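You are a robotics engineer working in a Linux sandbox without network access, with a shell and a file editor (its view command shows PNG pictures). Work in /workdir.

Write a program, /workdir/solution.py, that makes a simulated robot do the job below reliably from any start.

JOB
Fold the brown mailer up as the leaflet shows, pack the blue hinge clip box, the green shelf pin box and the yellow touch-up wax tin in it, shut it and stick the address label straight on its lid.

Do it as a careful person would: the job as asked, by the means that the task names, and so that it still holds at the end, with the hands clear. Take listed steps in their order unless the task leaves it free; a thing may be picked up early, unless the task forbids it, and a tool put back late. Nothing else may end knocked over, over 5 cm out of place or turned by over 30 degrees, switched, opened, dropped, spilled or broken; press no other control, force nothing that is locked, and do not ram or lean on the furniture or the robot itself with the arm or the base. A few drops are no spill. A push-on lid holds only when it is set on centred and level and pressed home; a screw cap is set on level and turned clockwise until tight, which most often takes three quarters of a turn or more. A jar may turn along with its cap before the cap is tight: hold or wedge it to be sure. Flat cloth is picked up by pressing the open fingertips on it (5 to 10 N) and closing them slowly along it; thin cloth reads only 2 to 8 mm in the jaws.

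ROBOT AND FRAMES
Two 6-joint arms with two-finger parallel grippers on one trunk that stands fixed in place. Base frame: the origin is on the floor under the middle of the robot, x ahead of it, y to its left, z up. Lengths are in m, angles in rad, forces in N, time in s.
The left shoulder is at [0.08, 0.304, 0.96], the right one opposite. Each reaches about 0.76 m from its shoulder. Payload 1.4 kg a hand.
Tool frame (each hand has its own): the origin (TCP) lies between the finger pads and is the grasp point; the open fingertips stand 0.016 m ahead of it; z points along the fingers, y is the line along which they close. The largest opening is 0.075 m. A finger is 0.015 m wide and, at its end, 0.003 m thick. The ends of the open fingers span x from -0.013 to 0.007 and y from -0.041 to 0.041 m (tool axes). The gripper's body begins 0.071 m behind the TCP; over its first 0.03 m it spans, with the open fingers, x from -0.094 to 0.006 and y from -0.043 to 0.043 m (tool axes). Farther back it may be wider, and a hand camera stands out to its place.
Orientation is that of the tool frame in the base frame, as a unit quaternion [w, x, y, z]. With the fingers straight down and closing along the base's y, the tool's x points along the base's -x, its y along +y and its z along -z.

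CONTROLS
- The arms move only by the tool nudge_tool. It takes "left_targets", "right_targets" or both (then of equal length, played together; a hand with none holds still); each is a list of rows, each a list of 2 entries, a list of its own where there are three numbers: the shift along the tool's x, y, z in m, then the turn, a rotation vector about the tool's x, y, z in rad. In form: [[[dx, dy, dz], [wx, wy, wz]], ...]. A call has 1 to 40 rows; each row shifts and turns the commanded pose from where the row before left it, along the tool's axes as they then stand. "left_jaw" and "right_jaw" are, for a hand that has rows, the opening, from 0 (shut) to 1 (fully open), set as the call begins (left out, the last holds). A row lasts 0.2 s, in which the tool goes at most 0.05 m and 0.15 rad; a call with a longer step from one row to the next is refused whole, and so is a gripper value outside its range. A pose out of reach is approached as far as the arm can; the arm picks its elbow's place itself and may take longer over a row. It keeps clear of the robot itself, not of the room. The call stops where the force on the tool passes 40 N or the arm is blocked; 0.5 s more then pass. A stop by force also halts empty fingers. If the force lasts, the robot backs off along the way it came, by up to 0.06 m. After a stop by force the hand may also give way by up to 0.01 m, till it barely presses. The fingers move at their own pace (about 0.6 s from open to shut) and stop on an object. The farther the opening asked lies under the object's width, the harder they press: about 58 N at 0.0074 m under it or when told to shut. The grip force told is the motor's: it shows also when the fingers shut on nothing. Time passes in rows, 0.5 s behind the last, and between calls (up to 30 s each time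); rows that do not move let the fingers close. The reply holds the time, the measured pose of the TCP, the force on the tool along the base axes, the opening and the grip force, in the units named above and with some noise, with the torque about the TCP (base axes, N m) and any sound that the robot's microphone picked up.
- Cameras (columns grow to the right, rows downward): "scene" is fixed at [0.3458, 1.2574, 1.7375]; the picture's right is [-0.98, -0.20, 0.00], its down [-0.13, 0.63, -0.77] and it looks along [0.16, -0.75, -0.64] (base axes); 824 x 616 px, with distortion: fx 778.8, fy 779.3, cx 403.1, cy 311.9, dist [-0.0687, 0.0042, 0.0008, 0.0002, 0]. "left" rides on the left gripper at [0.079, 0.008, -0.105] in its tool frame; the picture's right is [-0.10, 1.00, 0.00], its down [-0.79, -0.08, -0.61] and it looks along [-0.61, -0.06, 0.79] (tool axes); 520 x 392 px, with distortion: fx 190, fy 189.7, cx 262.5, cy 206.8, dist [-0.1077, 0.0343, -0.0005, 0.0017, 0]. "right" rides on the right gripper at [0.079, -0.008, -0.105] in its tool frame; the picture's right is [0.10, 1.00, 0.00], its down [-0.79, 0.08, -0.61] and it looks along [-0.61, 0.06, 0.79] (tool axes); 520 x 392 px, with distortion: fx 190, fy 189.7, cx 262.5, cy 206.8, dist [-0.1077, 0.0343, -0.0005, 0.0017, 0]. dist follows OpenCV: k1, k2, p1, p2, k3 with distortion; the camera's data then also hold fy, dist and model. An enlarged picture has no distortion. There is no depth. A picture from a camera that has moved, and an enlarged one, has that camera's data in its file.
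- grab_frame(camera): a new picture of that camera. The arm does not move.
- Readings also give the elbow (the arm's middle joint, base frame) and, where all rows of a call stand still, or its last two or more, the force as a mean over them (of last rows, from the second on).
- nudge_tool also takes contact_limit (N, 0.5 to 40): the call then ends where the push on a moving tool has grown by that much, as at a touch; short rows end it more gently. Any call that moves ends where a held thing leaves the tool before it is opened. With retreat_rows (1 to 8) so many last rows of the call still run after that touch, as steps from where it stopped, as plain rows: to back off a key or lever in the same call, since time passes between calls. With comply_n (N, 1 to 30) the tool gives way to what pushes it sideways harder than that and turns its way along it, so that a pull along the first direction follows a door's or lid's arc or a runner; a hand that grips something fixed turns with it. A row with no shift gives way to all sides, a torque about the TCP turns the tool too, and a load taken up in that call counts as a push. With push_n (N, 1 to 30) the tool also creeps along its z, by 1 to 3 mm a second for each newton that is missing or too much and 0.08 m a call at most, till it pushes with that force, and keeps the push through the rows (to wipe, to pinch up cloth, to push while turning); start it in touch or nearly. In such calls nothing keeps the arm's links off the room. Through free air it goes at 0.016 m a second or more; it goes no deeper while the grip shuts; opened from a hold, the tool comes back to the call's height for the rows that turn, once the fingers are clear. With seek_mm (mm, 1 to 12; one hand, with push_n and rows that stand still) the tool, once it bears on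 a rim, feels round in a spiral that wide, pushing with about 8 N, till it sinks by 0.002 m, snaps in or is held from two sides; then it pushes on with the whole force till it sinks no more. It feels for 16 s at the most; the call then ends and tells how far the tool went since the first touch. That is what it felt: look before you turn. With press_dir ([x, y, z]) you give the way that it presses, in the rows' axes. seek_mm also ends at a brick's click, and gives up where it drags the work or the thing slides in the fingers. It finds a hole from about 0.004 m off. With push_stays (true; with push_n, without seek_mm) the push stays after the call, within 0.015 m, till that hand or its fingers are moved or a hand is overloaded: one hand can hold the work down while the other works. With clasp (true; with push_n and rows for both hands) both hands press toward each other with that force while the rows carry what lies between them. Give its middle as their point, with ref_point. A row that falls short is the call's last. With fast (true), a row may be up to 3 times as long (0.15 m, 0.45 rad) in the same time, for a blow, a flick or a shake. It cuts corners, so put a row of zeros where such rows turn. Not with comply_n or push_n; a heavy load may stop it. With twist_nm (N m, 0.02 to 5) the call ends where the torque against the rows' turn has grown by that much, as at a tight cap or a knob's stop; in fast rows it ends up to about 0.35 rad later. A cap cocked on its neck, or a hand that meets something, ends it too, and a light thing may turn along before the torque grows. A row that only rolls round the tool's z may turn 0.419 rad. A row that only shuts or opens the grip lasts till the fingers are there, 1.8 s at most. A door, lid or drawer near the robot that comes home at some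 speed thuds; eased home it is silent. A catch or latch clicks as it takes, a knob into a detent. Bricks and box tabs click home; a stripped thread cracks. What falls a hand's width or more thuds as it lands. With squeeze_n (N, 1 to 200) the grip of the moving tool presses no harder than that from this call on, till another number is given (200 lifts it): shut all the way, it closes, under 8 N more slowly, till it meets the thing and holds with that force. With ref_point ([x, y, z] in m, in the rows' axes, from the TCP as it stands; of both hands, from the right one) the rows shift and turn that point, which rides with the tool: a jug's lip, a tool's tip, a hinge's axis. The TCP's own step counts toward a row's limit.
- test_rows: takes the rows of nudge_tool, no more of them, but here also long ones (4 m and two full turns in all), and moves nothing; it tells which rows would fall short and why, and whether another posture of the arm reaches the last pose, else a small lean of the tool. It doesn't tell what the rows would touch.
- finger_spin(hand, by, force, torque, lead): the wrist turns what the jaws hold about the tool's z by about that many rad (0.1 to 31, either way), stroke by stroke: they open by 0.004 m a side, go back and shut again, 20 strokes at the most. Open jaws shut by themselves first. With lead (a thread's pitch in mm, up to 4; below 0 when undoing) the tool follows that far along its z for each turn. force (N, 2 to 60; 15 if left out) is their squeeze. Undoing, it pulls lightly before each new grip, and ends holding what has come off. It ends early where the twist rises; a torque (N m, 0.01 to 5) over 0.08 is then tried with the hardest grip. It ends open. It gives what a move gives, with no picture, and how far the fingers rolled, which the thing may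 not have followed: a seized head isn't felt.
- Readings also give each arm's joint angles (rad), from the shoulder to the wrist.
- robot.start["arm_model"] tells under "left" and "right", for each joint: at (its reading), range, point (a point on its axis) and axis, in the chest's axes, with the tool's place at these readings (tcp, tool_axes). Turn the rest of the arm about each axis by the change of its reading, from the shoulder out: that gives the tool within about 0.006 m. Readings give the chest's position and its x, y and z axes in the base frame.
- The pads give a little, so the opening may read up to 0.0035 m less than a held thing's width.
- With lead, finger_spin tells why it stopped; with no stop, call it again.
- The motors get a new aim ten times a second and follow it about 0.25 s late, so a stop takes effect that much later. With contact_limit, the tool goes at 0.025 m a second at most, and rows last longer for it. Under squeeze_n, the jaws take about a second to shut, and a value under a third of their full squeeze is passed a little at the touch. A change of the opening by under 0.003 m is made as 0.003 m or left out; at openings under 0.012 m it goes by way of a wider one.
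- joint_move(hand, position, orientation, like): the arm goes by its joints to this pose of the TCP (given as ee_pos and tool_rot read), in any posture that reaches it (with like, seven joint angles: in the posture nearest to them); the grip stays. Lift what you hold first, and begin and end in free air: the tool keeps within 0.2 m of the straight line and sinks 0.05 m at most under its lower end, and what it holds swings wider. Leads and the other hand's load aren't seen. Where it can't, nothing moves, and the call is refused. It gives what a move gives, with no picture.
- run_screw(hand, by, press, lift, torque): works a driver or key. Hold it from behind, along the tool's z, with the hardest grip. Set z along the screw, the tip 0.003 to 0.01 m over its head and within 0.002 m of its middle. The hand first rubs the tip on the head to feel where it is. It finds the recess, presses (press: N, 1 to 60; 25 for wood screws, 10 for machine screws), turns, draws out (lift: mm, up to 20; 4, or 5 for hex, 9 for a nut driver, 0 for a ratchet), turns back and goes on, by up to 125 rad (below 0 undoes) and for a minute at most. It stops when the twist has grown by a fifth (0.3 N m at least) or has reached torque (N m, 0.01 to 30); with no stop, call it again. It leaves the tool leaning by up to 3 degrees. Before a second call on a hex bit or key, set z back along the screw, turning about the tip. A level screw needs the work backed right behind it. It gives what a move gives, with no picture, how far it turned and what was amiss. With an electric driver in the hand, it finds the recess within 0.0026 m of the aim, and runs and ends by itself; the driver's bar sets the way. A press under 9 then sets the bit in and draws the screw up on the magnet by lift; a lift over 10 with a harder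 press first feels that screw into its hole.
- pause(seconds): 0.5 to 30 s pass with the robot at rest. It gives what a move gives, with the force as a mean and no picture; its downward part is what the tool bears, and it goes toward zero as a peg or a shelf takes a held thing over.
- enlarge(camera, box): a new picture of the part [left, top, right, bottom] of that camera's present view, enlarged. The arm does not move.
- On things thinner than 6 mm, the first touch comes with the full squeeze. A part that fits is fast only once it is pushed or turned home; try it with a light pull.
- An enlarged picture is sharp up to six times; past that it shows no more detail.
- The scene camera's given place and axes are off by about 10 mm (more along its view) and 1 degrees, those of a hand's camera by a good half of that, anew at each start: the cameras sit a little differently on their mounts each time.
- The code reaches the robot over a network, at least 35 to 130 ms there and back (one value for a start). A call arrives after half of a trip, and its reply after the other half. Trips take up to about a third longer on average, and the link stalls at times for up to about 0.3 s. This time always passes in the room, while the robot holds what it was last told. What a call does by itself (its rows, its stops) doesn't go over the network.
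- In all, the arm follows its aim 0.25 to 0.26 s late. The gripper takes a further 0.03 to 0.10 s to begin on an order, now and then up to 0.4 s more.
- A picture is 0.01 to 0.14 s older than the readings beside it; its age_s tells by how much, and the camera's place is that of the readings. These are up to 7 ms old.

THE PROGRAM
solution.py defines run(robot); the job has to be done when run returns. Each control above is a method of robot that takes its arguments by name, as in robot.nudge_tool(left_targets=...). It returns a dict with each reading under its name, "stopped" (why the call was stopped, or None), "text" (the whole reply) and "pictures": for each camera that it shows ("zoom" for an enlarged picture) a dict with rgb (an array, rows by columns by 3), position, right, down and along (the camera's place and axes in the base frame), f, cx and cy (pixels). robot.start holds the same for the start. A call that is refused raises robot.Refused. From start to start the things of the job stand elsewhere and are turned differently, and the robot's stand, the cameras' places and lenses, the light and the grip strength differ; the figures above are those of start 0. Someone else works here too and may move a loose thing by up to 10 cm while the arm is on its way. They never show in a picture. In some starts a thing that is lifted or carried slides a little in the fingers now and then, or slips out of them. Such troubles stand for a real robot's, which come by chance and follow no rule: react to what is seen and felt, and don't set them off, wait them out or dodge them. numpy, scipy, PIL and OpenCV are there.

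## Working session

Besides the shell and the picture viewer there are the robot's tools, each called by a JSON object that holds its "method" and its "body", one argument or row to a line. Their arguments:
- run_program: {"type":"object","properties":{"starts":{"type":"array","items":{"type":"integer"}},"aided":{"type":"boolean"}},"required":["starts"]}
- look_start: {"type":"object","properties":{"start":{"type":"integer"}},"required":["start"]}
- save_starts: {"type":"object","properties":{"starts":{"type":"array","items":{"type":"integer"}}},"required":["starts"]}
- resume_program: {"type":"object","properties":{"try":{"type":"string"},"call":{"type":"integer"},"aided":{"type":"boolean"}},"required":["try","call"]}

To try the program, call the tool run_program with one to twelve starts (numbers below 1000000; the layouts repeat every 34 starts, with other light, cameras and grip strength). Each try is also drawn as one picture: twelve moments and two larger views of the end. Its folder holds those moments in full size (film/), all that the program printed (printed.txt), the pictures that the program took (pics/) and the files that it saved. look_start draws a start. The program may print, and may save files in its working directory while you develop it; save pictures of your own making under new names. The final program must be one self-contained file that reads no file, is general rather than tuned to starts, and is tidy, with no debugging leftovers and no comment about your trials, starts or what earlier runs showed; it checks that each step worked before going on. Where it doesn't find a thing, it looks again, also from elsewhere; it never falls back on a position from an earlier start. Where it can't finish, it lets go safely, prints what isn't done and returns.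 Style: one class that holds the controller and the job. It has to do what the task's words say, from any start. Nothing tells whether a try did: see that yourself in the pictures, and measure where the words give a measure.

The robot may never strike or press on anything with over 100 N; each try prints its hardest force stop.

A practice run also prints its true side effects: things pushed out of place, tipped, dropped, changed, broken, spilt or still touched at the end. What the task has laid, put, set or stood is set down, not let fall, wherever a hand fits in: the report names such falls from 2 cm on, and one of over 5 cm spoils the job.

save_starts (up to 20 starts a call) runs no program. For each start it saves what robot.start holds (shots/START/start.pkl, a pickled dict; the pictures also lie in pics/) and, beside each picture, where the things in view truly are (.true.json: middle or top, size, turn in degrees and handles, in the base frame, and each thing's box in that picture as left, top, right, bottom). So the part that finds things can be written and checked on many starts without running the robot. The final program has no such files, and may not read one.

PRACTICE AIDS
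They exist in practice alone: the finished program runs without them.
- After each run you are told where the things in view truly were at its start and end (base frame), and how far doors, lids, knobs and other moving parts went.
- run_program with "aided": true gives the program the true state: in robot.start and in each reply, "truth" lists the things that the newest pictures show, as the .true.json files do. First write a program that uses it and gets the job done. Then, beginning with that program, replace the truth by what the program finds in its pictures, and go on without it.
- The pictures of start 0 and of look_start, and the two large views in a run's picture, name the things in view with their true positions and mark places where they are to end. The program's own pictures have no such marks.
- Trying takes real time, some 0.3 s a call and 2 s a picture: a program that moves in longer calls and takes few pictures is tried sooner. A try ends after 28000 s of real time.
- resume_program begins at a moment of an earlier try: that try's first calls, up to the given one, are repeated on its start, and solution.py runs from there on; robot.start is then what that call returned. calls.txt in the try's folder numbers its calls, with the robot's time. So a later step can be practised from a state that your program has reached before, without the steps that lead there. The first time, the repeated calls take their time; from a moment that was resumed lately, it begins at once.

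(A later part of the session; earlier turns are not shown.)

```bash
cd /workdir; cat src/h_label.py src/i_job.py src/z_dev.py e1.py
```

```text
    # ------------------------------------------------------------ labelling

    def take_label(self, grip):
        """Pinches the label's free end and peels it off. Tells whether it has left the feeder."""
        hand = 'right'

        def at(y, z):
            return self.label @ tip_at([0, y, z], label_attitude(*grip))

        def sight():
            found = fit_label(self.look(hand), self.label, True)
            self.log(f'label {found.score:.2f} {fm(apply(inverse(self.label), found.pose[:3, 3]) * 1e3)} {heading_of(inverse(self.label) @ found.pose):.0f}')
            if found.score > 0.2 and np.less(gap(found.pose, self.label), (0.02, 0.2)).all():
                self.label = found.pose
            return found.score > 0.2
        self.overlook(hand, *self.label[:2, 3], 0.22)
        self.go({hand: [at(-0.07, 0.09)]}, jaws={hand: 0.35}, still=2)
        sight()
        self.lab2()
        self.go({hand: [at(-0.058, 0.03), at(-0.055, 0)]}, speed=0.1, still=1)
        self.settle([hand], 3)
        self.go({hand: [(at(-0.026, 0.004), self.arms[hand].force)]}, speed=0.05, still=1)
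        self.log('around', hand)
        self.go({}, jaws={hand: 0}, still=6, squeeze_n=20)
        self.log(f'shut {self.reading[hand + "_gripper_width"]}', hand)
        for path in (((-0.027, 0.02), (-0.015, 0.045)), ((-0.01, 0.07), (-0.03, 0.11))):
            self.follow(hand, [at(*point) for point in path], speed=0.04, still=1)
        if not sight():
            return True
        self.go({}, jaws={hand: 0.35}, still=2, squeeze_n=200)
        return False

    def lay_label(self, grip):
        """Sets the label's far end on the lid, lowers the rest, and lets go while the left hand holds it down."""
        def at(slope, reach=0.066, up=0.0):
            c, s = cos_sin(slope)
            return self.box @ tip_at([LABEL_X, 0.04 - reach * c, LID_Z + reach * s + up], label_attitude(*grip[:2]))

        def finger(z, push=0):
            return self.spot('left', -LABEL_X, 0.026, LID_Z + z, 0, 33, 90, (0, 0, -push))
        droop = 96 - LABEL_TILT
        self.watch(cameras=['left'])
        self.go({'right': [at(droop, 0.068, 0.06)]}, speed=0.12, still=1)
        self.watch(cameras=['left'])
        self.go({'right': [at(droop, 0.068, 0.015)]}, speed=0.12, still=1)
        self.settle(['right'], 2, 2, 0.0015)
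        self.lab('above')
        self.go({'right': [at(droop, 0.068, -0.002)]}, speed=0.03, still=1)
        self.lab('touch')
        self.follow('right', [at(slope) for slope in np.linspace(droop, 8, 5)[1:]], speed=0.03, still=1)
        self.lab('laid')
        self.go({'left': [finger(0.06), finger(0.015)]}, jaws={'left': 0})
        self.go({'left': [finger(0.002), finger(0.002, 8)]}, speed=0.04, still=2)
        self.lab('held')
        self.go({}, jaws={'right': 0.16}, still=2, squeeze_n=200)
        self.lab('open')
        self.follow('right', [self.shifted('right', at(8), 0, -0.02, 0.002), self.shifted('right', at(8), 0, -0.04, 0.03)], speed=0.03, still=1)
        self.lab('off')
        self.go({'right': [self.shifted('right', at(8), 0.05, -0.03, 0.1), self.lookout('right')]})
        self.go({'left': [finger(0.002), finger(0.03)]}, speed=0.06)

    def rub_label(self):
        """Presses the label on with the left hand's fingertips, row by row."""
        for opening, rows in ((0.014, (0.03, 0.01, -0.01, -0.03)), (0.044, (-0.031, -0.01, 0.01, 0.031))):
            path = [self.spot('left', -LABEL_X, y, LID_Z + z, 90, 0, 0, (0, 0, -push))
                    for y in rows for z, push in ((0.014, 0), (0, 0), (0, 9), (0, 9), (0, 0), (0.014, 0))]
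            self.go({'left': path[:1]}, jaws={'left': opening / OPENING})
            self.go({'left': path}, speed=0.07)
            self.lab('dabbed')
        self.go({'left': [self.shifted('left', path[-1], z=0.05), self.lookout('left')]}, still=1)

    # ------------------------------------------------------------ the job

    def find_label(self):
        """Looks for the label from above till two looks from different places agree."""
        seen = [locate_label(view) for view in self.survey if view.camera == 'right']
        for x, y in LABEL_LOOKOUTS:
            found = locate_label(self.overlook('right', x, y, 0.27))
            self.log(f'label {found.score:.2f} {fm(found.pose[:3, 3] * 1e3)} {heading_of(found.pose):.0f}')
            if found.score > 0.3 and any(f.score > 0.2 and np.less(gap(f.pose, found.pose), (0.025, 0.3)).all() for f in seen):
                self.label = found.pose
                return
            seen.append(found)
        raise Unfinished('the label is not to be seen')

    def find_items(self):
        views = [self.overlook('left', x, y) for x, y in ITEM_LOOKOUTS[:2]]
        self.wood = bench_map(self.survey + views, self.box)
        for item in ITEMS:
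            if not self.sight_item(item, views + [view for view in self.survey if view.camera == 'left']):
                self.search_item(item)
            self.ilog(item)

    def label_grip(self):
        """The plainest way to take the label that leaves the arm some leeway."""
        def leeway(grip):
            return min(0.1, *(self.leeway('right', self.label @ tip_at([0, y, z], label_attitude(*grip)))
                              for y, z in ((-0.07, 0.09), (-0.055, 0), (-0.026, 0.004), (-0.01, 0.07))))
        return max(LABEL_GRIPS, key=leeway)

    def in_the_way(self, item):
        return room_left(outline_of(self.places[item.name], item.size), self.plan).min() < 0.008

    def make_room(self):
        """Plans where the mailer is to lie, and moves the items out of its way."""
        self.find_label()
        self.find_items()
        self.plan = plan_places(self.box, self.label, -88 if self.label_grip()[:2] == (1, 0) else -70)
        self.log('plan ' + ' '.join(fm([*M[:2, 3] * 1e3, heading_of(M)]) for M in self.plan.route + [self.plan.right, self.plan.rest]))
        for _ in range(9):
            blocking = [item for item in ITEMS if self.in_the_way(item)]
            if not blocking:
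                return
            self.set_aside(max(blocking, key=lambda item: self.places[item.name][1, 3]))
        raise Unfinished('there is no room to fold the mailer')

    def fold_box(self):
        self.park(*HANDS)
        self.watch()
        for goal in self.plan.route[1:]:
            self.bring_blank(goal)
        self.park(*HANDS)
        self.watch()
        self.checkpoint('dragged')
        self.fold_wall('back wall')
        self.fold_wall('front wall')
        self.checkpoint('walls')
        self.fold_ears('left')
        self.slide(self.plan.ears)
        self.fold_ears('right')
        self.slide(self.plan.right)
        self.checkpoint('ears')
        self.fold_side('right')
        self.slide(self.plan.rest)
        self.checkpoint('rside')
        self.fold_side('left')
        self.watch()
        self.checkpoint('sides')

    def lies_inside(self, item):
        view = self.look_in()
        box = fit_mailer([view], self.box, self.angles).box
        found = locate_item(view, item, box[:3, 3], BENCH + CARD)
        if found.score < 0.4:
            return False
        self.places[item.name] = found.pose
        self.log(f'inside {found.score:.2f} {fm(apply(inverse(box), found.pose[:3, 3]) * 1e3)}')
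        self.ilog(item)
        return (np.abs(apply(inverse(box), found.pose[:3, 3])[:2]) < (0.08, 0.045)).all()

    def pack(self, item):
        for _ in range(6):
            self.rise('left', 0.14)
            self.overlook('left', *self.places[item.name][:2, 3])
            self.refind(item)
            if not self.grip_choices(item, item.tilts):
                self.set_aside(item)
                continue
            tilt = self.pick_up(item, item.tilts)
            if tilt is None:
                continue
            self.put_in(item, tilt)
            if self.holds(item) and self.carrying:
                self.put_down(item, self.free_place(item, tilt), tilt)
            elif self.lies_inside(item):
                return
            self.carrying = False
        raise Unfinished(f'the {item.name} is not packed')

    def fold_flaps(self):
        self.park(*HANDS)
        self.watch({'left wing': (-40, 120), 'right wing': (-40, 120), 'lid': (-3, 25)})
        for hand in HANDS:
            name = f'{hand} wing'
            for dwell in (6, 8, 12, 16, 20):
                if self.angles[name] > 84:
                    break
                if self.arms[hand].force[2] < -10:
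                    self.park(hand)
                    self.watch()
                self.hold_side(OTHER[hand])
                self.fold_wing(hand, dwell)
                self.park(hand)
                self.watch({name: (-40, 130), 'lid': (-3, 25)}, [hand])
            else:
                raise Unfinished(f'the {name} does not stay in')
        for _ in range(4):
            if self.angles['tuck flap'] > 48:
                return self.park(*HANDS)
            self.hold_side('left')
            self.go({'right': [self.spot('right', 0.1, -0.03, 0.24, 45, 35, 50)]})
            self.fold_tuck('right')
            self.park('right')
            self.watch({'tuck flap': (0, 100), 'lid': (-3, 25)}, ['right'])
        raise Unfinished('the tuck flap does not stay in')

    def shut_box(self):
        self.fold_flaps()
        self.checkpoint('flaps')
        self.watch({'lid': (-3, 25)})
        for _ in range(5):
            self.go({'left': [self.spot('left', 0.25, -0.01, 0.16, 20, 22, 30)],
                     'right': [self.spot('right', 0.1, -0.03, 0.24, 45, 35, 50)]})
            self.close_lid('right')
            self.park(*HANDS)
            still_open = shows_items([self.look(hand) for hand in HANDS], self.box)
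            states = OPEN_LID if still_open else ((91, 90), (72, 100), *OPEN_LID[2:])
            self.watch(guesses=[{'lid': lid, 'tuck flap': tuck} for lid, tuck in states])
            if self.angles['lid'] > 86:
                self.angles.update({'lid': 91, 'tuck flap': 90})
                return
        raise Unfinished('the lid is not shut')

    def label_box(self):
        grip = self.label_grip()
        self.log(f'grip {grip}')
        if not any(self.take_label(grip) for _ in range(3)):
            raise Unfinished('the label does not come off the feeder')
        self.checkpoint('held')
        self.lay_label(grip)
        self.rub_label()
        self.park(*HANDS)
        self.watch()
        wanted = self.box @ pose(p=[LABEL_X, 0, LID_Z])
        found = max((fit_label(self.look(hand), wanted, False) for hand in HANDS), key=lambda fit: fit.score)
        self.lab(f'end {found.score:.2f} {fm(apply(inverse(wanted), found.pose[:3, 3]) * 1e3)} {heading_of(inverse(wanted) @ found.pose):.0f}')
        if found.score < 0.08 or np.greater(gap(found.pose, wanted), (0.015, 0.14)).any():
            raise Unfinished('the label does not lie straight on the lid')

    def work(self):
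        self.calibrate()
        self.log('cal ' + fm(self.misfit, 1))
        self.make_room()
        self.checkpoint('room')
        self.fold_box()
        for item in ITEMS:
            self.pack(item)
        self.checkpoint('packed')
        self.shut_box()
        self.checkpoint('shut')
        self.label_box()

import pickle,base64,zlib,time
np.set_printoptions(precision=4,suppress=True,linewidth=200)
def fm(v,n=0): return '['+' '.join(f'{x:.{n}f}' for x in v)+']'
SHORT=lambda k:''.join(w[0] for w in k.split()) if ' ' in k else k
REC=[]
class Dev(MailerJob):
    def __init__(s,robot,ck=None):
        s.n=0; s.truth={}; s.warned=None; s.clicks=0; s.carrying=False; s.trouble=None; s.places={}
        if ck is None: super().__init__(robot)
        else:
            s.__dict__.update(pickle.loads(zlib.decompress(base64.b64decode(ck)))); s.robot=robot; s.angles={**dict.fromkeys(NAMES[1:],0.0),**s.angles}
            for a in s.arms.values(): a.force=np.pad(a.force,(0,6-len(a.force)))
        s.take(robot.start)
    def take(s,r):
        for t in r.get('truth',[]): s.truth[t['name'].replace('brown mailer ','').replace('lid wing','wing')]=dict(t,n=s.n)
    def call(s,control,**a):
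        try: r=super().call(control,**a)
        except s.robot.Refused as e:
            print('   REFUSED',s.n,control,str(e)[:200]); raise
        s.n+=1; s.take(r)
        REC.append(dict(n=s.n,control=control,**{h:dict(q=s.read_joints(h),qd=s.arms[h].q-s.arms[h].offset,lag=s.arms[h].lag.copy(),sent=s.arms[h].sent,F=s.arms[h].force,read=s.read_pose(h),f=s.reading[h+'_force']) for h in HANDS}))
        if control in('nudge_tool','joint_move','pause'):
            ex=[l for l in r['text'].split('\n') if l and not l.startswith(('t:','left_','right_','stops so far','chest','left joints','right joints'))]
            if ex: print('   !!',s.n,' | '.join(ex)[:260])
        for c,p in (r.get('pictures') or {}).items():
            cam=a.get('camera',c); cv2.imwrite(f'p{s.n:03d}_{cam}.png',p['rgb'][:,:,::-1])
            v=s.view_of(cam,p)
            pickle.dump(dict({k:x for k,x in p.items() if k!='rgb'},cam=cam,prior=v.prior,q=getattr(v,'q',None),truth=s.truth,n=s.n,box=s.box,angles=s.angles),open(f'p{s.n:03d}_{cam}.pkl','wb'))
        return r
    def command_for(s,hand,aim,force):
        M=super().command_for(hand,aim,force); arm=s.arms[hand]; e=gap(forward(arm.model,arm.q)[0],aim)
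        if (e[0]>0.002 or e[1]>0.02) and s.warned!=(s.n,hand): s.warned=(s.n,hand); print('   IK',s.n+1,hand,fm(e,3),fm(arm.q,2))
        return M
    def measure(s,views,box,spans,guesses):
        ok=super().measure(views,box,spans,guesses); f=s.fit; g=list(guesses[0])
        print(f"{s.n:3d} {'recog' if g else 'track'} {f.score:.2f} n{f.count:.0f}",' '.join(f'{SHORT(n)}:{f.angles.get(n,0):.0f}' for n in dict.fromkeys([*(spans or {}),*g])),'|',s.state()); return ok
    def shot(s,*a): pass
    def peek(s,h='left'): s.look(h); s.log('peek')
    def checkpoint(s,name):
        d={k:v for k,v in s.__dict__.items() if k not in('robot','survey','sightings','views','fit')}; d['survey']=[]; d['sightings']=[]
        d['reading']={k:v for k,v in s.reading.items() if k not in('pictures','truth')}
        pickle.dump(d,open(f'ck_{name}.pkl','wb')); print(f'== {name} call {s.n} t={s.reading["t"]:.0f}')
    def tbox(s):
        m=s.truth['brown mailer']; return on_bench(*m['centre'][:2],m['yaw'])
    def now(s,n): return s.truth[n]['now']
    def changed(s,k,v):
        if abs(v-s.__dict__.setdefault('shown',{}).get(k,0))<1.5: return False
        s.shown[k]=v; return True
    def state(s):
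        if 'brown mailer' not in s.truth: return ''
        m=s.truth['brown mailer']; D=inverse(s.box)@s.tbox()
        return ' '.join(f"{SHORT(k)}={t['now']:.0f}" for k,t in sorted(s.truth.items()) if 'now' in t and s.changed(k,t['now']))+f" dbox{fm([*D[:2,3]*1e3,heading_of(D)])}"+(f" tilt{m['tilt']}" if m['tilt'] else '')
    def log(s,tag,h=None):
        o=''
        if h:
            arm=s.arms[h]; M=s.true_pose(h); tip=apply(inverse(s.box)@M,TIP); c=apply(inverse(s.box)@arm.aim,TIP)
            F=s.felt(h)
            o=f"{h[0]} tip{fm(tip*1e3)} err{fm((tip-c)*1e3)} F{fm(s.box[:3,:3].T@F)} f{max(np.linalg.norm(s.reading[x+'_force']) for x in HANDS):.0f}"
        print(f"{s.n:3d} {tag} {o}",s.state())
    def shot0(s,p=(0,0,0.04),half=0.16):
        c=s.scene_pic; d=apply(s.box,p)-c['position']; z=d@c['along']; u=c['cx']+c['f']*(d@c['right'])/z; v=c['cy']+c['f']*(d@c['down'])/z; k=half*c['f']/z
        u=np.clip(u,k*1.33,823-k*1.33); v=np.clip(v,k,615-k)
        return s.call('enlarge',camera='scene',box=[int(b) for b in (u-k*1.33,v-k,u+k*1.33,v+k)])
import builtins,traceback
LOG=open('log.txt','w')
def print(*a,**k): builtins.print(*a,**k,file=LOG); LOG.flush()
def attempt(d,f):
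    try: f()
    except Exception as e:
        print(traceback.format_exc()); builtins.print('FAIL',d.n,repr(e)[:200])
    else: builtins.print('ok',d.n)
def make(robot):
    d=Dev(robot,CK)
    if CK is None: d.scene_pic={k:v for k,v in robot.start['pictures']['scene'].items() if k!='rgb'}
    return d
def lab(d,tag):
    t=d.truth['address label']; B=inverse(d.tbox()); print(d.n,tag,'label',fm(apply(B,t['centre'])*1e3),f"yaw{wrap(t['yaw']-d.truth['brown mailer']['yaw']):.0f} tilt{t['tilt']}",fm((np.array(t['foot_top_z'])-BENCH)*1e3),*[h[0]+fm(apply(B@d.true_pose(h),TIP)*1e3) for h in HANDS],d.state())
Dev.lab=lab

def ilog(d,item):
    t=d.truth.get(item.name); P=d.places.get(item.name)
    if t is None or P is None: return
    print(d.n,item.colour,'true',fm(np.array(t['centre'])*1e3),f"{t['yaw']:.0f} tilt{t.get('tilt',0)} err",fm((P[:2,3]-t['centre'][:2])*1e3),f"{wrap(heading_of(P)-t['yaw'],180):.0f}",'inbox',fm(apply(inverse(d.tbox()),t['centre'])*1e3),f"{wrap(t['yaw']-heading_of(d.tbox()),180):.0f}",'' if t['n']==d.n else 'OLD')
Dev.ilog=ilog

def lab2(d):
    t=d.truth['address label']; print(d.n,'label err',fm(apply(inverse(d.label),t['centre'])*1e3),f"{wrap(t['yaw']-heading_of(d.label)):.0f}")
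Dev.lab2=lab2
def run(robot):
    d=make(robot); attempt(d,d.work)
```

```bash
cd /workdir; cat dry.py clr.py ed.py; ls runs | tail -12
```

```text
exec(open('/workdir/clr.py').read().split("if __name__")[0])
def wrist(m,q):
    F,J,P=forward(m,q); o=[]
    for i,r,a,b in((4,0.032,0,0.05),(3,0.035,-0.036,0.036)):
        R=axes(J[3:,i],[0.3,0.2,0.9]); o+=[P[i]+R@[r*np.cos(t),r*np.sin(t),z] for t in np.linspace(0,6.28,20) for z in np.linspace(a,b,6)]
    return np.array(o)
class Dry(MailerJob):
    def __init__(s,x=0.40,y=0.0,h=-90,angles=None,thr=0.004,quiet=False):
        st=pickle.load(open('/workdir/shots/32/start.pkl','rb')); s.rec={h:[] for h in HANDS}; s.ready=False
        super().__init__(types.SimpleNamespace(start=st)); s.box=on_bench(x,y,h); s.angles.update(angles or {}); s.thr=thr; s.n=0; s.ready=True; s.quiet=quiet; s.angle_fn=None; s.extra=[]
    def true_pose(s,h): return s.arms[h].aim if s.ready else s.read_pose(h)
    def felt(s,h): return s.arms[h].force[:3]
    def call(s,*a,**k): return None
    def anchor(s,h): pass
    def log(s,*a): pass
    def look(s,h): pass
    def shot(s,*a,**k): pass
    def pinches(s,h): return s.arms[h].force[2]>-15
    def checkpoint(s,n): pass
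    def track(s,*a,**k): return types.SimpleNamespace(score=0.6)
    def settle(s,*a,**k): return 0
    def put(s,h,M,jaw=None):
        M=M[0] if isinstance(M,tuple) else M; a=s.arms[h]; a.q=solve_joints(a.model,M,a.model.at)[0]; a.aim=a.sent=M; a.force=np.zeros(6)
        if jaw is not None: a.jaw=jaw
    def command_for(s,hand,aim,force):
        M=super().command_for(hand,aim,force); s.rec[hand].append((aim,force,s.arms[hand].q.copy(),M)); return M
    def send(s,commands,jaws,options):
        s.n+=1
        for h in jaws: s.arms[h].jaw=jaws[h]
        rows=len(commands); commands=commands[-1]
        for h,c in commands.items(): s.arms[h].sent=c
        n=max(len(r) for r in s.rec.values()); W={}; 
        def note(k,v): W[k]=min(W.get(k,9),v)
        for i in range(n):
            ang=dict(s.angles); M={h:(s.rec[h][i][0] if s.rec[h] else s.arms[h].aim) for h in HANDS}
            if s.angle_fn: ang.update(s.angle_fn({h:apply(inverse(s.box)@M[h],TIP) for h in HANDS}))
            fr=panel_frames(ang); C={h:cloud(inverse(s.box)@M[h],s.arms[h].jaw) for h in HANDS}
            for h in HANDS:
                C[h]['wrist']=apply(inverse(s.box),wrist(s.arms[h].model,s.rec[h][i][2] if s.rec[h] else s.arms[h].q))
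                for k,P in C[h].items():
                    k=k[:3]
                    if s.rec[h] and k!='tip': note(f'{h[0]}{k}-bench',P[:,2].min()-0.003)
                    if P[:,2].min()>0.26: continue
                    for nme,hull in zip(NAMES,HULLS):
                        if abs(fr[nme][2,2])<0.9999 or fr[nme][2,3]>0.002: note(f'{h[0]}{k}-{SH(nme)}',panel_dist(P,fr[nme],hull))
                if s.rec[h]:
                    aim,F,q,Mc=s.rec[h][i]; m=s.arms[h].model; e=gap(forward(m,q)[0],aim)
                    if e[0]>0.002 or e[1]>0.02: note(f'{h[0]}IK',-max(e[0],e[1]*0.1))
                    qc,_=solve_joints(m,Mc,q); Wc=forward(m,qc)[2]; mg=np.minimum(qc-m.limits[:,0],m.limits[:,1]-qc)
                    if mg.min()<0.06: note(f'{h[0]}lim{mg.argmin()}',mg.min()*0.057)
                    for k,p,r in(('w3',Wc[3],0.098),('w4',Wc[4],0.104),('cam',apply(Mc,[0.087,0,-0.118]),0.06),('palm',apply(Mc,[-0.09,0,-0.08]),0.1)):
                        note(f'{h[0]}BODY{k}',np.hypot(max(p[0]-0.12,0),max(p[2]-0.836,0))-r-0.01)
            A,B=(np.vstack(list(C[h].values()))[::2] for h in HANDS); note('HANDS',cKDTree(A).query(B)[0].min()-0.008)
            A,B=(np.vstack(list(cloud(s.rec[h][i][3] if s.rec[h] else s.arms[h].sent,s.arms[h].jaw).values()))[::2] for h in HANDS); note('CMD',cKDTree(A).query(B)[0].min()-0.016)
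        o=' '.join(f'{k}:{v*1e3:.0f}' for k,v in W.items() if v<s.thr)
        if o or not s.quiet: print(f'{s.n:2d} rows{rows} '+' '.join(f"{h[0]}{fm(apply(inverse(s.box)@s.arms[h].aim,TIP)*1e3)}" for h in commands),o)
        s.rec={h:[] for h in HANDS}; return True
# offline clearance / reach checker
import glob,pickle,types
for _f in sorted(glob.glob('/workdir/src/[a-x]_*.py')): pass
exec(''.join(open(f).read() for f in sorted(glob.glob('/workdir/src/[a-x]_*.py'))))
np.set_printoptions(precision=3,suppress=True,linewidth=200)
from scipy.spatial import cKDTree
def fm(v,n=0): return '['+' '.join(f'{x:.{n}f}' for x in v)+']'
def job(x=0.40,y=0.0,h=-90):
    st=pickle.load(open('/workdir/shots/32/start.pkl','rb'))
    j=MailerJob(types.SimpleNamespace(start=st)); j.box=on_bench(x,y,h); return j
def _box(x0,x1,y0,y1,z0,z1,s=0.004):
    g=np.stack(np.meshgrid(*[np.linspace(a,b,max(2,int((b-a)/s)+1)) for a,b in((x0,x1),(y0,y1),(z0,z1))],indexing='ij'),-1)
    m=np.ones(g.shape[:3],bool); m[1:-1,1:-1,1:-1]=False; return g[m]
def _finger():
    P=[]
    for z in np.arange(0.016,-0.06,-0.002):
        x0=np.interp(-z,[-0.014,0.028,0.04,0.045],[-0.007,-0.05,-0.07,-0.092]); t=np.interp(-z,[-0.016,0.01,0.02,0.04],[0.0025,0.007,0.013,0.025])
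        for x in np.linspace(x0,0.006,max(4,int((0.006-x0)/0.003))):
            for y in np.linspace(0,t,2+int(t/0.004)): P.append((x,y,z))
    return np.array(P)
FING=_finger(); a=np.linspace(0,6.28,36)
PARTS=dict(palm=_box(-0.094,0.007,-0.045,0.045,-0.1,-0.06),motor=np.array([(-0.044+0.03*np.cos(t),0.03*np.sin(t),z) for t in a for z in np.arange(-0.22,-0.1,0.005)]),
           cam=np.r_[_box(0.074,0.1,-0.02,0.02,-0.131,-0.1),_box(0.0,0.08,-0.012,0.012,-0.135,-0.12)])
def cloud(M,jaw):
    w=jaw*0.0375; F=FING+[0,w,0]; tip=F[:,2]>0.002
    c=dict(tipP=F[tip],tipM=F[tip]*[1,-1,1],finP=F[~tip],finM=F[~tip]*[1,-1,1],**PARTS); return {k:apply(M,v) for k,v in c.items()}
def panel_dist(P,fr,hull):
    p=apply(inverse(fr),P); d=np.roll(hull,-1,0)-hull; d/=np.linalg.norm(d,axis=1)[:,None]
    out=np.maximum(0,-(d[:,0]*(p[:,None,1]-hull[:,1])-d[:,1]*(p[:,None,0]-hull[:,0])).min(1))
    return np.hypot(out,p[:,2]-CARD/2).min()-CARD/2
SH=lambda k:''.join(w[0] for w in k.split()) if ' ' in k else k
def clear(j,hand,M,jaw,ang,thr=0.004,other=None,q0=None):
    F=np.zeros(3)
    if isinstance(M,tuple): M,F=M
    c=cloud(inverse(j.box)@M,jaw); fr=panel_frames(ang); o=[]
    for k,P in c.items():
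        if P[:,2].min()<thr+0.003: o.append(f'{k}-bench:{P[:,2].min()*1e3:.0f}')
        for n,h in zip(NAMES,HULLS):
            d=panel_dist(P,fr[n],h)
            if d<thr and abs(fr[n][2,2])<0.9999: o.append(f'{k}-{SH(n)}:{d*1e3:.0f}')
    if other is not None:
        A=np.vstack(list(c.values())); B=np.vstack(list(cloud(inverse(j.box)@(other[0][0] if isinstance(other[0],tuple) else other[0]),other[1]).values())); o.append(f'other:{cKDTree(A).query(B)[0].min()*1e3:.0f}')
    arm=j.arms[hand]; q,e=solve_joints(arm.model,M,arm.q); 
    if e>1e-3:
        q2,e2=solve_joints(arm.model,M,arm.model.at)
        if e2<e: q,e=q2,e2; o.append('JUMP')
    arm.q=q; lim=arm.model.limits; mg=np.minimum(q-lim[:,0],lim[:,1]-q); W=forward(arm.model,q)[2]
    qc=q+forward(arm.model,q)[1].T@np.r_[F,np.cross(M[:3,:3]@TIP,F)]*(1/STIFFNESS+FLEX); Mc,_,Wc=forward(arm.model,qc); mg=np.minimum(mg,np.minimum(qc-lim[:,0],lim[:,1]-qc))
    bd={k:np.hypot(max(p[0]-0.12,0),max(p[2]-0.836,0))-r for k,p,r in(('w3',Wc[3],0.098),('w4',Wc[4],0.104),('cam',apply(Mc,[0.087,0,-0.118]),0.06),('palm',apply(Mc,[-0.09,0,-0.08]),0.1))}; kb=min(bd,key=bd.get)
    if bd[kb]<0.03: o.append(f'BODY-{kb}:{bd[kb]*1e3:.0f}')
    return f"q{fm(np.degrees(q))} m{np.degrees(mg.min()):.0f}@{mg.argmin()} {'IKERR%.0f'%(e*1e3) if e>1e-3 else ''} w{fm(W[4]*1e3)} tilt{np.degrees(np.arccos(-M[2,2])):.0f} "+' '.join(o)
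if __name__=='__main__':
    j=job(); m=j.arms['left'].model; print(np.degrees(m.limits)); print(forward(m,m.at)[2]); print(m.axes); print(m.tool)
def sub(f,*pairs):
    f='/workdir/src/'+f+'.py'; s=open(f).read()
    for a,b in zip(pairs[::2],pairs[1::2]):
        assert s.count(a)>=1,(f,a[:60]); s=s.replace(a,b)
    open(f,'w').write(s)
def cut(f,a,b,new):
    f='/workdir/src/'+f+'.py'; s=open(f).read(); i=s.index(a); j=s.index(b,i) if b else len(s); open(f,'w').write(s[:i]+new+s[j:])
078_start3
078_start32
078_start5
078_start8
079_start1
079_start12
079_start17
079_start19
079_start2
079_start3
079_start30
079_start9
```

```bash
cd /workdir; for s in 9 17 19 30; do echo "=== $s"; grep -n -B8 -A3 'REFUSED' runs/079_start$s/log.txt | cut -c1-260 | head -30; done; tail -32 runs/079_start30/log.txt | cut -c1-220
```

```text
=== 9
20-     off [-2 2 -0] trim [3 -2 2]
21- 52 around l tip[225 133 8] err[-1 1 -2] F[0 -0 -0] f3  dbox[4 11 1]
22- 53 width 0.0628 l tip[226 133 8] err[-0 1 -2] F[0 -0 -0] f2  dbox[4 11 1]
23-59 green true [593 422 748] -77 tilt0 err [20 -12] 88 inbox [360 163 8] 59 
24-== room call 59 t=75
25-   IK 60 left [0.007 0.159] [0.68 0.30 1.92 0.52 1.84 2.06]
26-   IK 60 right [0.002 0.057] [0.71 0.92 0.99 0.60 1.49 -2.06]
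27-   !! 60 left hand out of reach, approached as far as the arm can: row 17 (row 17: the arm would meet the other arm; short by 0.008 m and 0.0 rad)
28:   REFUSED 60 joint_move it found no way there; nothing moved
29-Traceback (most recent call last):
30-  File "solution.py", line 2139, in attempt
31-    try: f()
=== 17
246-595 opened r tip[39 36 211] err[0 0 0] F[0 -1 0] f8 lid=0 tf=30 dbox[-3 9 1] tilt1
247-   !! 596 right hand out of reach, approached as far as the arm can: row 1 (row 1: the arm would meet the other arm; short by 0.016 m and 0.035 rad) | the left forearm leant on something, up to 6 N | hardest press of base, trunk or arm so far: 35 N
248-596 push 90 r tip[39 36 211] err[0 0 0] F[0 -1 0] f8  dbox[-3 9 1] tilt1
249-   !! 597 right hand out of reach, approached as far as the arm can: row 1 (row 1: the arm would meet the other arm; short by 0.015 m and 0.052 rad) | the left forearm leant on something, up to 6 N | hardest press of base, trunk or arm so far: 35 N
250-597 push 115 r tip[39 36 211] err[0 0 0] F[0 -1 0] f7  dbox[-3 9 1] tilt1
251-   !! 598 the left forearm leant on something, up to 6 N | hardest press of base, trunk or arm so far: 35 N
252-   !! 599 right hand out of reach, approached as far as the arm can: row 1 (row 1: the arm would meet the other arm; short by 0.023 m and 0.07 rad) | the left forearm leant on something, up to 6 N | hardest press of base, trunk or arm so far: 35 N
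253-   !! 600 right hand out of reach, approached as far as the arm can: row 2 (row 2: the arm would meet the other arm; short by 0.012 m and 0.122 rad) | the left forearm leant on something, up to 6 N | hardest press of base, trunk or arm so far: 35 N
254:   REFUSED 600 joint_move it found no way there; nothing moved
255-Traceback (most recent call last):
256-  File "solution.py", line 2139, in attempt
257-    try: f()
=== 19
294-   !! 672 left hand out of reach, approached as far as the arm can: row 14 (row 14: the arm would meet the other arm; short by 0.002 m and 0.122 rad) | the left forearm leant on something, up to 4 N
295-   !! 673 left hand out of reach, approached as far as the arm can: row 1 (row 1: the arm would meet the other arm; short by 0.01 m and 0.105 rad)
296-673 dabbed label [21 -4 60] yaw-1 tilt2 [59 62] l[-5 21 76] r[87 -66 170]  dbox[16 16 -1]
297-   !! 674 left hand out of reach, approached as far as the arm can: row 2 (row 2: the arm would meet the other arm; short by 0.029 m and 0.087 rad)
298-   !! 675 left hand out of reach, approached as far as the arm can: row 1 (row 1: the arm would meet the other arm; short by 0.018 m and 0.035 rad)
299-675 dabbed label [21 -4 60] yaw-1 tilt2 [59 62] l[-13 4 66] r[95 -81 168]  dbox[16 16 -1]
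300-   !! 676 left hand out of reach, approached as far as the arm can: row 4 (row 4: the arm would meet the other arm; short by 0.029 m and 0.052 rad) | the left forearm leant on something, up to 6 N
301-   !! 677 left hand out of reach, approached as far as the arm can: row 1 (row 1: the arm would meet the other arm; short by 0.02 m and 0.052 rad) | right hand out of reach, approached as far as the arm can: row 1 (row 1: the arm would meet the other arm; 
302:   REFUSED 677 joint_move it found no way there; nothing moved
303-Traceback (most recent call last):
304-  File "solution.py", line 2139, in attempt
305-    try: f()
=== 30
434 set l tip[30 7 11] err[-4 -4 -0] F[0 1 1] f5  dbox[-10 0 1]
449 blue true [464 -96 752] -169 tilt0 err [4 -22] 0 inbox [36 -4 12] 87 
462 blue true [347 391 752] -170 tilt0 err [15 -6] 1 inbox [30 -3 12] 87 
465 blue true [347 391 752] -170 tilt0 err [12 -8] 0 inbox [30 -3 12] 87 
475 blue true [347 392 752] -169 tilt0 err [15 -7] -1 inbox [29 -3 12] 87 
485 blue true [352 394 752] -170 tilt0 err [16 -6] 0 inbox [30 -3 12] 87 
     off [-0 1 1] trim [0 0 0]
     off [-0 1 1] trim [0 0 0]
487 around l tip[-464 18 6] err[0 -1 -1] F[0 1 -1] f2 bw=90 dbox[-504 4 -0]
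488 width 0.0513 l tip[-463 17 6] err[1 -2 -2] F[-0 -0 1] f3  dbox[-503 4 -0]
492 track 0.24 n639  |  dbox[-284 -35 5]
496 track 0.34 n404  |  dbox[-284 -35 5]
   IK 498 right [0.008 0.031] [0.11 0.55 0.96 1.54 1.32 -0.62]
500 track 0.35 n531  |  dbox[-284 -35 5]
504 track 0.33 n383  |  dbox[-284 -35 5]
Traceback (most recent call last):
  File "solution.py", line 2139, in attempt
    try: f()
         ~^^
  File "solution.py", line 2066, in work
    self.pack(item)
    ~~~~~~~~~^^^^^^
  File "solution.py", line 1991, in pack
    self.put_in(item, tilt)
    ~~~~~~~~~~~^^^^^^^^^^^^
  File "solution.py", line 1804, in put_in
    self.watch()
    ~~~~~~~~~~^^
  File "solution.py", line 979, in watch
    raise Unfinished('the mailer is not to be seen')
<run_path>.Unfinished: the mailer is not to be seen
```

```bash
cd /workdir; grep -n '' runs/079_start30/log.txt | sed -n '/== sides/,$p' | head -60 | cut -c1-250; grep plan runs/079_start*/log.txt | cut -c1-200; ls runs/079_start30 | grep png | tail -22 | tr '\n' ' '
```

```text
135:== sides call 405 t=764
136:408 blue true [596 401 749] -170 tilt0 err [15 -10] -2 inbox [-411 247 9] 86 
137:412 blue true [596 401 749] -170 tilt0 err [21 -9] -3 inbox [-411 247 9] 86 
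138:414 blue true [596 401 749] -170 tilt0 err [20 -13] -2 inbox [-411 247 9] 86 
139:     off [1 -1 -0] trim [0 0 0]
140:     off [0 -0 0] trim [0 0 0]
141:416 around l tip[-407 260 7] err[-0 0 -0] F[0 1 -2] f7  dbox[-8 1 1]
142:417 width 0.0513 l tip[-407 260 6] err[0 0 -2] F[0 1 -1] f6  dbox[-8 1 1]
143:421 track 0.75 n624  |  dbox[-8 2 2]
144:423 track 0.73 n265  |  dbox[-10 0 1]
145:     off [4 1 4] trim [0 0 0]
146:     off [0 2 1] trim [3 1 3]
147:     off [1 1 2] trim [3 2 4]
148:     off [-2 -1 -2] trim [4 3 5]
149:     off [-2 -0 2] trim [3 2 4]
150:     off [0 0 3] trim [2 2 5]
151:     off [0 -0 -4] trim [2 2 7]
152:     off [-1 -0 -1] trim [2 2 4]
153:     off [-0 -0 -3] trim [2 2 4]
154:     off [1 1 1] trim [2 2 2]
155:433 down l tip[27 5 13] err[-2 -3 -3] F[0 1 0] f5  dbox[-10 0 1]
156:434 set l tip[30 7 11] err[-4 -4 -0] F[0 1 1] f5  dbox[-10 0 1]
157:449 blue true [464 -96 752] -169 tilt0 err [4 -22] 0 inbox [36 -4 12] 87 
158:462 blue true [347 391 752] -170 tilt0 err [15 -6] 1 inbox [30 -3 12] 87 
159:465 blue true [347 391 752] -170 tilt0 err [12 -8] 0 inbox [30 -3 12] 87 
160:475 blue true [347 392 752] -169 tilt0 err [15 -7] -1 inbox [29 -3 12] 87 
161:485 blue true [352 394 752] -170 tilt0 err [16 -6] 0 inbox [30 -3 12] 87 
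162:     off [-0 1 1] trim [0 0 0]
163:     off [-0 1 1] trim [0 0 0]
164:487 around l tip[-464 18 6] err[0 -1 -1] F[0 1 -1] f2 bw=90 dbox[-504 4 -0]
165:488 width 0.0513 l tip[-463 17 6] err[1 -2 -2] F[-0 -0 1] f3  dbox[-503 4 -0]
166:492 track 0.24 n639  |  dbox[-284 -35 5]
167:496 track 0.34 n404  |  dbox[-284 -35 5]
168:   IK 498 right [0.008 0.031] [0.11 0.55 0.96 1.54 1.32 -0.62]
169:500 track 0.35 n531  |  dbox[-284 -35 5]
170:504 track 0.33 n383  |  dbox[-284 -35 5]
171:Traceback (most recent call last):
172:  File "solution.py", line 2139, in attempt
173:    try: f()
174:         ~^^
175:  File "solution.py", line 2066, in work
176:    self.pack(item)
177:    ~~~~~~~~~^^^^^^
178:  File "solution.py", line 1991, in pack
179:    self.put_in(item, tilt)
180:    ~~~~~~~~~~~^^^^^^^^^^^^
181:  File "solution.py", line 1804, in put_in
182:    self.watch()
183:    ~~~~~~~~~~^^
184:  File "solution.py", line 979, in watch
185:    raise Unfinished('the mailer is not to be seen')
186:<run_path>.Unfinished: the mailer is not to be seen
187:
runs/079_start1/log.txt: 33 plan [349 116 -94] [415 30 -85] [420 180 -85] [440 20 -70]   dbox[-3 4 1]
runs/079_start12/log.txt: 29 plan [417 21 -100] [415 0 -87] [420 140 -86] [440 -20 -70]   dbox[1 6 -1]
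runs/079_start17/log.txt: 29 plan [364 101 -131] [415 50 -84] [420 200 -84] [440 40 -70]   dbox[-6 4 -0]
runs/079_start19/log.txt: 29 plan [383 129 -116] [415 110 -116] [415 110 -81] [415 90 -81] [420 270 -82] [440 100 -70]   dbox[1 21 -1]
runs/079_start2/log.txt: 29 plan [439 26 -105] [415 90 -81] [420 250 -82] [440 30 -70]   dbox[0 1 -0]
runs/079_start3/log.txt: 29 plan [429 -6 -121] [415 20 -121] [415 20 -86] [415 20 -86] [420 160 -85] [440 -20 -70]   dbox[-4 -8 1]
runs/079_start30/log.txt: 29 plan [386 -1 -92] [415 -20 -88] [420 120 -86] [440 -20 -70]   dbox[-6 -3 1]
runs/079_start9/log.txt: 29 plan [452 44 43] [415 130 43] [415 130 -79] [415 120 -79] [420 280 -82] [440 80 -88]   dbox[4 11 1]
p460_left.png p462_left.png p464_left.png p465_left.png p467_left.png p469_left.png p471_left.png p473_left.png p475_left.png p477_left.png p479_left.png p481_left.png p483_left.png p485_left.png p491_left.png p492_right.png p495_left.png p496_right.png p499_left.png p500_right.png p503_left.png p504_right.png 
```

```bash
cd /workdir; for s in 1 2 3 9 12 17 19 30; do echo "=== $s"; grep '!!' runs/079_start$s/log.txt | grep -v 'heard: click' | cut -c1-200 | awk '{k=$0; gsub(/[0-9.]+/,"#",k); if(k!=p) print; p=k}' | head -14; done
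```

```text
=== 1
   !! 156 the right forearm leant on something, up to 9 N
   !! 333 stopped in row 10 (left hand): the force on the tool passed its limit at 55 N (the readings are from after the stop); the commanded pose is now the measured one
   !! 516 the left forearm leant on something, up to 38 N | hardest press of base, trunk or arm so far: 36 N | stopped in row 9 (left hand): the force on the tool passed its limit at 50 N (the reading
   !! 517 the left forearm leant on something, up to 49 N | hardest press of base, trunk or arm so far: 47 N | stopped in row 3 (left hand): the arm was blocked (forearm on the other arm); the command
   !! 518 right hand out of reach, approached as far as the arm can: row 1 (row 1: the arm would meet the other arm; short by 0.015 m and 0.122 rad) | the left forearm leant on something, up to 4 N | 
   !! 519 the left forearm leant on something, up to 5 N | hardest press of base, trunk or arm so far: 47 N
   !! 520 right hand out of reach, approached as far as the arm can: row 1 (row 1: the arm would meet the other arm; short by 0.01 m and 0.035 rad) | the left forearm leant on something, up to 4 N | h
   !! 521 right hand out of reach, approached as far as the arm can: row 1 (row 1: the arm would meet the other arm; short by 0.013 m and 0.035 rad) | the left forearm leant on something, up to 4 N | 
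   !! 523 the left forearm leant on something, up to 4 N | hardest press of base, trunk or arm so far: 47 N | stopped in row 6 (left hand): the arm was blocked (forearm on the other arm); the commande
   !! 524 right hand out of reach, approached as far as the arm can: row 1 (row 1: the arm would meet the other arm; short by 0.038 m and 0.087 rad) | hardest press of base, trunk or arm so far: 47 N
   !! 527 hardest press of base, trunk or arm so far: 47 N
   !! 528 right hand out of reach, approached as far as the arm can: row 1 (row 1: the arm would meet the other arm; short by 0.019 m and 0.07 rad) | hardest press of base, trunk or arm so far: 47 N
   !! 529 hardest press of base, trunk or arm so far: 47 N
   !! 540 the left forearm leant on something, up to 43 N | hardest press of base, trunk or arm so far: 47 N | stopped in row 9 (left hand): the arm was blocked (forearm on the other arm); the command
=== 2
   !! 147 the left forearm leant on something, up to 6 N
   !! 176 the right forearm leant on something, up to 4 N
   !! 187 stopped in row 1 (right hand): the force on the tool passed its limit at 40 N (the readings are from after the stop); the commanded pose is now the measured one
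   !! 521 the left forearm leant on something, up to 40 N | hardest press of base, trunk or arm so far: 40 N | stopped in row 9 (left hand): the force on the tool passed its limit at 48 N (the reading
   !! 523 right hand out of reach, approached as far as the arm can: row 1 (row 1: the arm would meet the other arm; short by 0.015 m and 0.14 rad) | hardest press of base, trunk or arm so far: 46 N
   !! 524 hardest press of base, trunk or arm so far: 46 N
   !! 525 right hand out of reach, approached as far as the arm can: row 1 (row 1: the arm would meet the other arm; short by 0.012 m and 0.052 rad) | hardest press of base, trunk or arm so far: 46 N
   !! 527 right hand out of reach, approached as far as the arm can: row 1 (row 1: the arm would meet the other arm; short by 0.006 m and 0.017 rad) | the left forearm leant on something, up to 8 N | 
   !! 528 hardest press of base, trunk or arm so far: 46 N | stopped in row 5 (left hand): the arm was blocked (forearm on the other arm); the commanded pose is now the measured one
   !! 529 left hand out of reach, approached as far as the arm can: row 1 (row 1: the arm would meet the other arm; short by 0.005 m and 0.017 rad) | right hand out of reach, approached as far as the 
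   !! 530 right hand out of reach, approached as far as the arm can: row 1 (row 1: the arm would meet the other arm; short by 0.013 m and 0.017 rad) | hardest press of base, trunk or arm so far: 46 N
   !! 532 hardest press of base, trunk or arm so far: 46 N
   !! 533 right hand out of reach, approached as far as the arm can: row 1 (row 1: the arm would meet the other arm; short by 0.021 m and 0.07 rad) | hardest press of base, trunk or arm so far: 46 N
   !! 534 hardest press of base, trunk or arm so far: 46 N
=== 3
   !! 145 the right forearm leant on something, up to 7 N
   !! 326 stopped in row 2 (left hand): the force on the tool passed its limit at 57 N (the readings are from after the stop); the commanded pose is now the measured one
   !! 516 the left forearm leant on something, up to 37 N | hardest press of base, trunk or arm so far: 35 N | stopped in row 8 (left hand): the force on the tool passed its limit at 49 N (the reading
   !! 517 the left forearm leant on something, up to 46 N | hardest press of base, trunk or arm so far: 45 N | stopped in row 3 (left hand): the arm was blocked (forearm on the other arm); the command
   !! 518 right hand out of reach, approached as far as the arm can: row 1 (row 1: the arm would meet the other arm; short by 0.012 m and 0.087 rad) | the left forearm leant on something, up to 6 N | 
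   !! 519 the left forearm leant on something, up to 5 N | hardest press of base, trunk or arm so far: 45 N
   !! 520 the left forearm leant on something, up to 45 N | hardest press of base, trunk or arm so far: 45 N | stopped in row 5 (left hand): the arm was blocked (forearm on the other arm); the command
   !! 524 right hand out of reach, approached as far as the arm can: row 8 (row 8: the arm would meet the other arm; short by 0.005 m and 0.017 rad) | the left forearm leant on something, up to 14 N |
   !! 525 right hand out of reach, approached as far as the arm can: row 2 (row 2: the arm would meet the other arm; short by 0.006 m and 0.017 rad) | the left forearm leant on something, up to 6 N | 
   !! 526 the left forearm leant on something, up to 13 N | hardest press of base, trunk or arm so far: 53 N
   !! 527 hardest press of base, trunk or arm so far: 53 N
   !! 539 the left forearm leant on something, up to 6 N | hardest press of base, trunk or arm so far: 53 N
   !! 541 the left forearm leant on something, up to 24 N | hardest press of base, trunk or arm so far: 53 N | stopped in row 5 (right hand): the arm was blocked (hand on the other arm); the commanded
   !! 542 the left forearm leant on something, up to 9 N | hardest press of base, trunk or arm so far: 53 N
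=== 9
   !! 60 left hand out of reach, approached as far as the arm can: row 17 (row 17: the arm would meet the other arm; short by 0.008 m and 0.0 rad)
=== 12
   !! 170 the right forearm leant on something, up to 8 N
   !! 187 stopped in row 21 (right hand): the force on the tool passed its limit at 40 N (the readings are from after the stop); the commanded pose is now the measured one
   !! 373 stopped in row 2 (left hand): the force on the tool passed its limit at 49 N (the readings are from after the stop); the commanded pose is now the measured one
   !! 581 the left forearm leant on something, up to 45 N | hardest press of base, trunk or arm so far: 43 N | stopped in row 9 (left hand): the force on the tool passed its limit at 48 N (the reading
   !! 582 the left forearm leant on something, up to 47 N | hardest press of base, trunk or arm so far: 47 N | stopped in row 2 (left hand): the arm was blocked (forearm on the other arm); the command
   !! 583 right hand out of reach, approached as far as the arm can: row 1 (row 1: the arm would meet the other arm; short by 0.013 m and 0.105 rad) | hardest press of base, trunk or arm so far: 47 N
   !! 584 hardest press of base, trunk or arm so far: 47 N
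   !! 585 right hand out of reach, approached as far as the arm can: row 1 (row 1: the arm would meet the other arm; short by 0.014 m and 0.035 rad) | hardest press of base, trunk or arm so far: 47 N
   !! 587 right hand out of reach, approached as far as the arm can: row 1 (row 1: the arm would meet the other arm; short by 0.007 m and 0.017 rad) | the left forearm leant on something, up to 11 N |
   !! 588 the left forearm leant on something, up to 8 N | hardest press of base, trunk or arm so far: 47 N
   !! 589 hardest press of base, trunk or arm so far: 47 N
   !! 590 the left forearm leant on something, up to 5 N | hardest press of base, trunk or arm so far: 47 N
   !! 591 hardest press of base, trunk or arm so far: 47 N
   !! 592 right hand out of reach, approached as far as the arm can: row 1 (row 1: the arm would meet the other arm; short by 0.011 m and 0.035 rad) | hardest press of base, trunk or arm so far: 47 N
=== 17
   !! 160 the left forearm leant on something, up to 43 N | stopped in row 3 (left hand): the arm was blocked (forearm on something outside); the commanded pose is now the measured one
   !! 186 the left forearm leant on something, up to 9 N
   !! 215 the right forearm leant on something, up to 8 N
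   !! 386 stopped in row 9 (left hand): the force on the tool passed its limit at 40 N (the readings are from after the stop); the commanded pose is now the measured one
   !! 588 the left forearm leant on something, up to 35 N | hardest press of base, trunk or arm so far: 35 N | stopped in row 9 (left hand): the force on the tool passed its limit at 48 N (the reading
   !! 589 right hand out of reach, approached as far as the arm can: row 1 (row 1: the arm would meet the other arm; short by 0.005 m and 0.07 rad) | the left forearm leant on something, up to 15 N | 
   !! 591 the left forearm leant on something, up to 5 N | hardest press of base, trunk or arm so far: 35 N
   !! 592 right hand out of reach, approached as far as the arm can: row 1 (row 1: the arm would meet the other arm; short by 0.009 m and 0.07 rad) | hardest press of base, trunk or arm so far: 35 N
   !! 594 right hand out of reach, approached as far as the arm can: row 1 (row 1: the arm would meet the other arm; short by 0.005 m and 0.035 rad) | the left forearm leant on something, up to 9 N | 
   !! 595 right hand out of reach, approached as far as the arm can: row 6 (row 6: the arm would meet the other arm; short by 0.005 m and 0.0 rad) | the left forearm leant on something, up to 6 N | ha
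   !! 596 right hand out of reach, approached as far as the arm can: row 1 (row 1: the arm would meet the other arm; short by 0.016 m and 0.035 rad) | the left forearm leant on something, up to 6 N | 
   !! 598 the left forearm leant on something, up to 6 N | hardest press of base, trunk or arm so far: 35 N
   !! 599 right hand out of reach, approached as far as the arm can: row 1 (row 1: the arm would meet the other arm; short by 0.023 m and 0.07 rad) | the left forearm leant on something, up to 6 N | h
   !! 600 right hand out of reach, approached as far as the arm can: row 2 (row 2: the arm would meet the other arm; short by 0.012 m and 0.122 rad) | the left forearm leant on something, up to 6 N | 
=== 19
   !! 168 the right forearm leant on something, up to 6 N
   !! 366 stopped in row 3 (right hand): the arm was blocked; the commanded pose is now the measured one
   !! 435 stopped in row 11 (left hand): the force on the tool passed its limit at 40 N (the readings are from after the stop); the commanded pose is now the measured one
   !! 670 right hand out of reach, approached as far as the arm can: row 4 (row 4: the arm would meet the other arm; short by 0.013 m and 0.122 rad)
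   !! 672 left hand out of reach, approached as far as the arm can: row 14 (row 14: the arm would meet the other arm; short by 0.002 m and 0.122 rad) | the left forearm leant on something, up to 4 N
   !! 673 left hand out of reach, approached as far as the arm can: row 1 (row 1: the arm would meet the other arm; short by 0.01 m and 0.105 rad)
   !! 676 left hand out of reach, approached as far as the arm can: row 4 (row 4: the arm would meet the other arm; short by 0.029 m and 0.052 rad) | the left forearm leant on something, up to 6 N
   !! 677 left hand out of reach, approached as far as the arm can: row 1 (row 1: the arm would meet the other arm; short by 0.02 m and 0.052 rad) | right hand out of reach, approached as far as the a
=== 30
   !! 114 stopped in row 8 (left hand): the arm was blocked; the commanded pose is now the measured one
```

```bash
cd /workdir; ls runs/079_start30 | grep png | sed -n '/p42/,/p45/p' | tr '\n' ' '; cat mont.py; python3 mont.py v/a.png 3 520 runs/079_start30/p423_left.png runs/079_start30/p43[5-9]_left.png runs/079_start30/p44[0-3]_left.png; grep -n 'somebody\|moved' runs/079_start30/printed.txt | head; ls runs/079_start30 | grep -v '^p[0-9]'
```

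```text
p420_left.png p421_right.png p423_left.png p438_left.png p440_left.png p441_left.png p443_left.png p445_left.png p447_left.png p449_left.png p454_left.png import sys,cv2,numpy as np
def mont(files,out,cols=3,w=520,labels=True):
    ims=[]
    for f in files:
        im=cv2.imread(f) if isinstance(f,str) else f
        h=int(im.shape[0]*w/im.shape[1]); im=cv2.resize(im,(w,h),interpolation=cv2.INTER_AREA if w<im.shape[1] else cv2.INTER_CUBIC)
        if labels and isinstance(f,str):
            p=f.split('/'); t=(p[-3] if len(p)>2 else '')+'/'+p[-1][:-4]
            cv2.putText(im,t,(3,14),0,0.45,(0,0,0),3); cv2.putText(im,t,(3,14),0,0.45,(0,255,255),1)
        ims.append(im)
    H=max(i.shape[0] for i in ims); rows=(len(ims)+cols-1)//cols
    o=np.zeros((rows*H,cols*w,3),np.uint8)
    for k,i in enumerate(ims): o[k//cols*H:k//cols*H+i.shape[0],k%cols*w:(k%cols+1)*w]=i
    cv2.imwrite(out,o)
if __name__=='__main__':
    mont(sys.argv[4:],sys.argv[1],int(sys.argv[2]),int(sys.argv[3]))
calls.txt
ck_dragged.pkl
ck_ears.pkl
ck_room.pkl
ck_rside.pkl
ck_sides.pkl
ck_walls.pkl
film
film.png
log.txt
pics
printed.txt
solution.py
```

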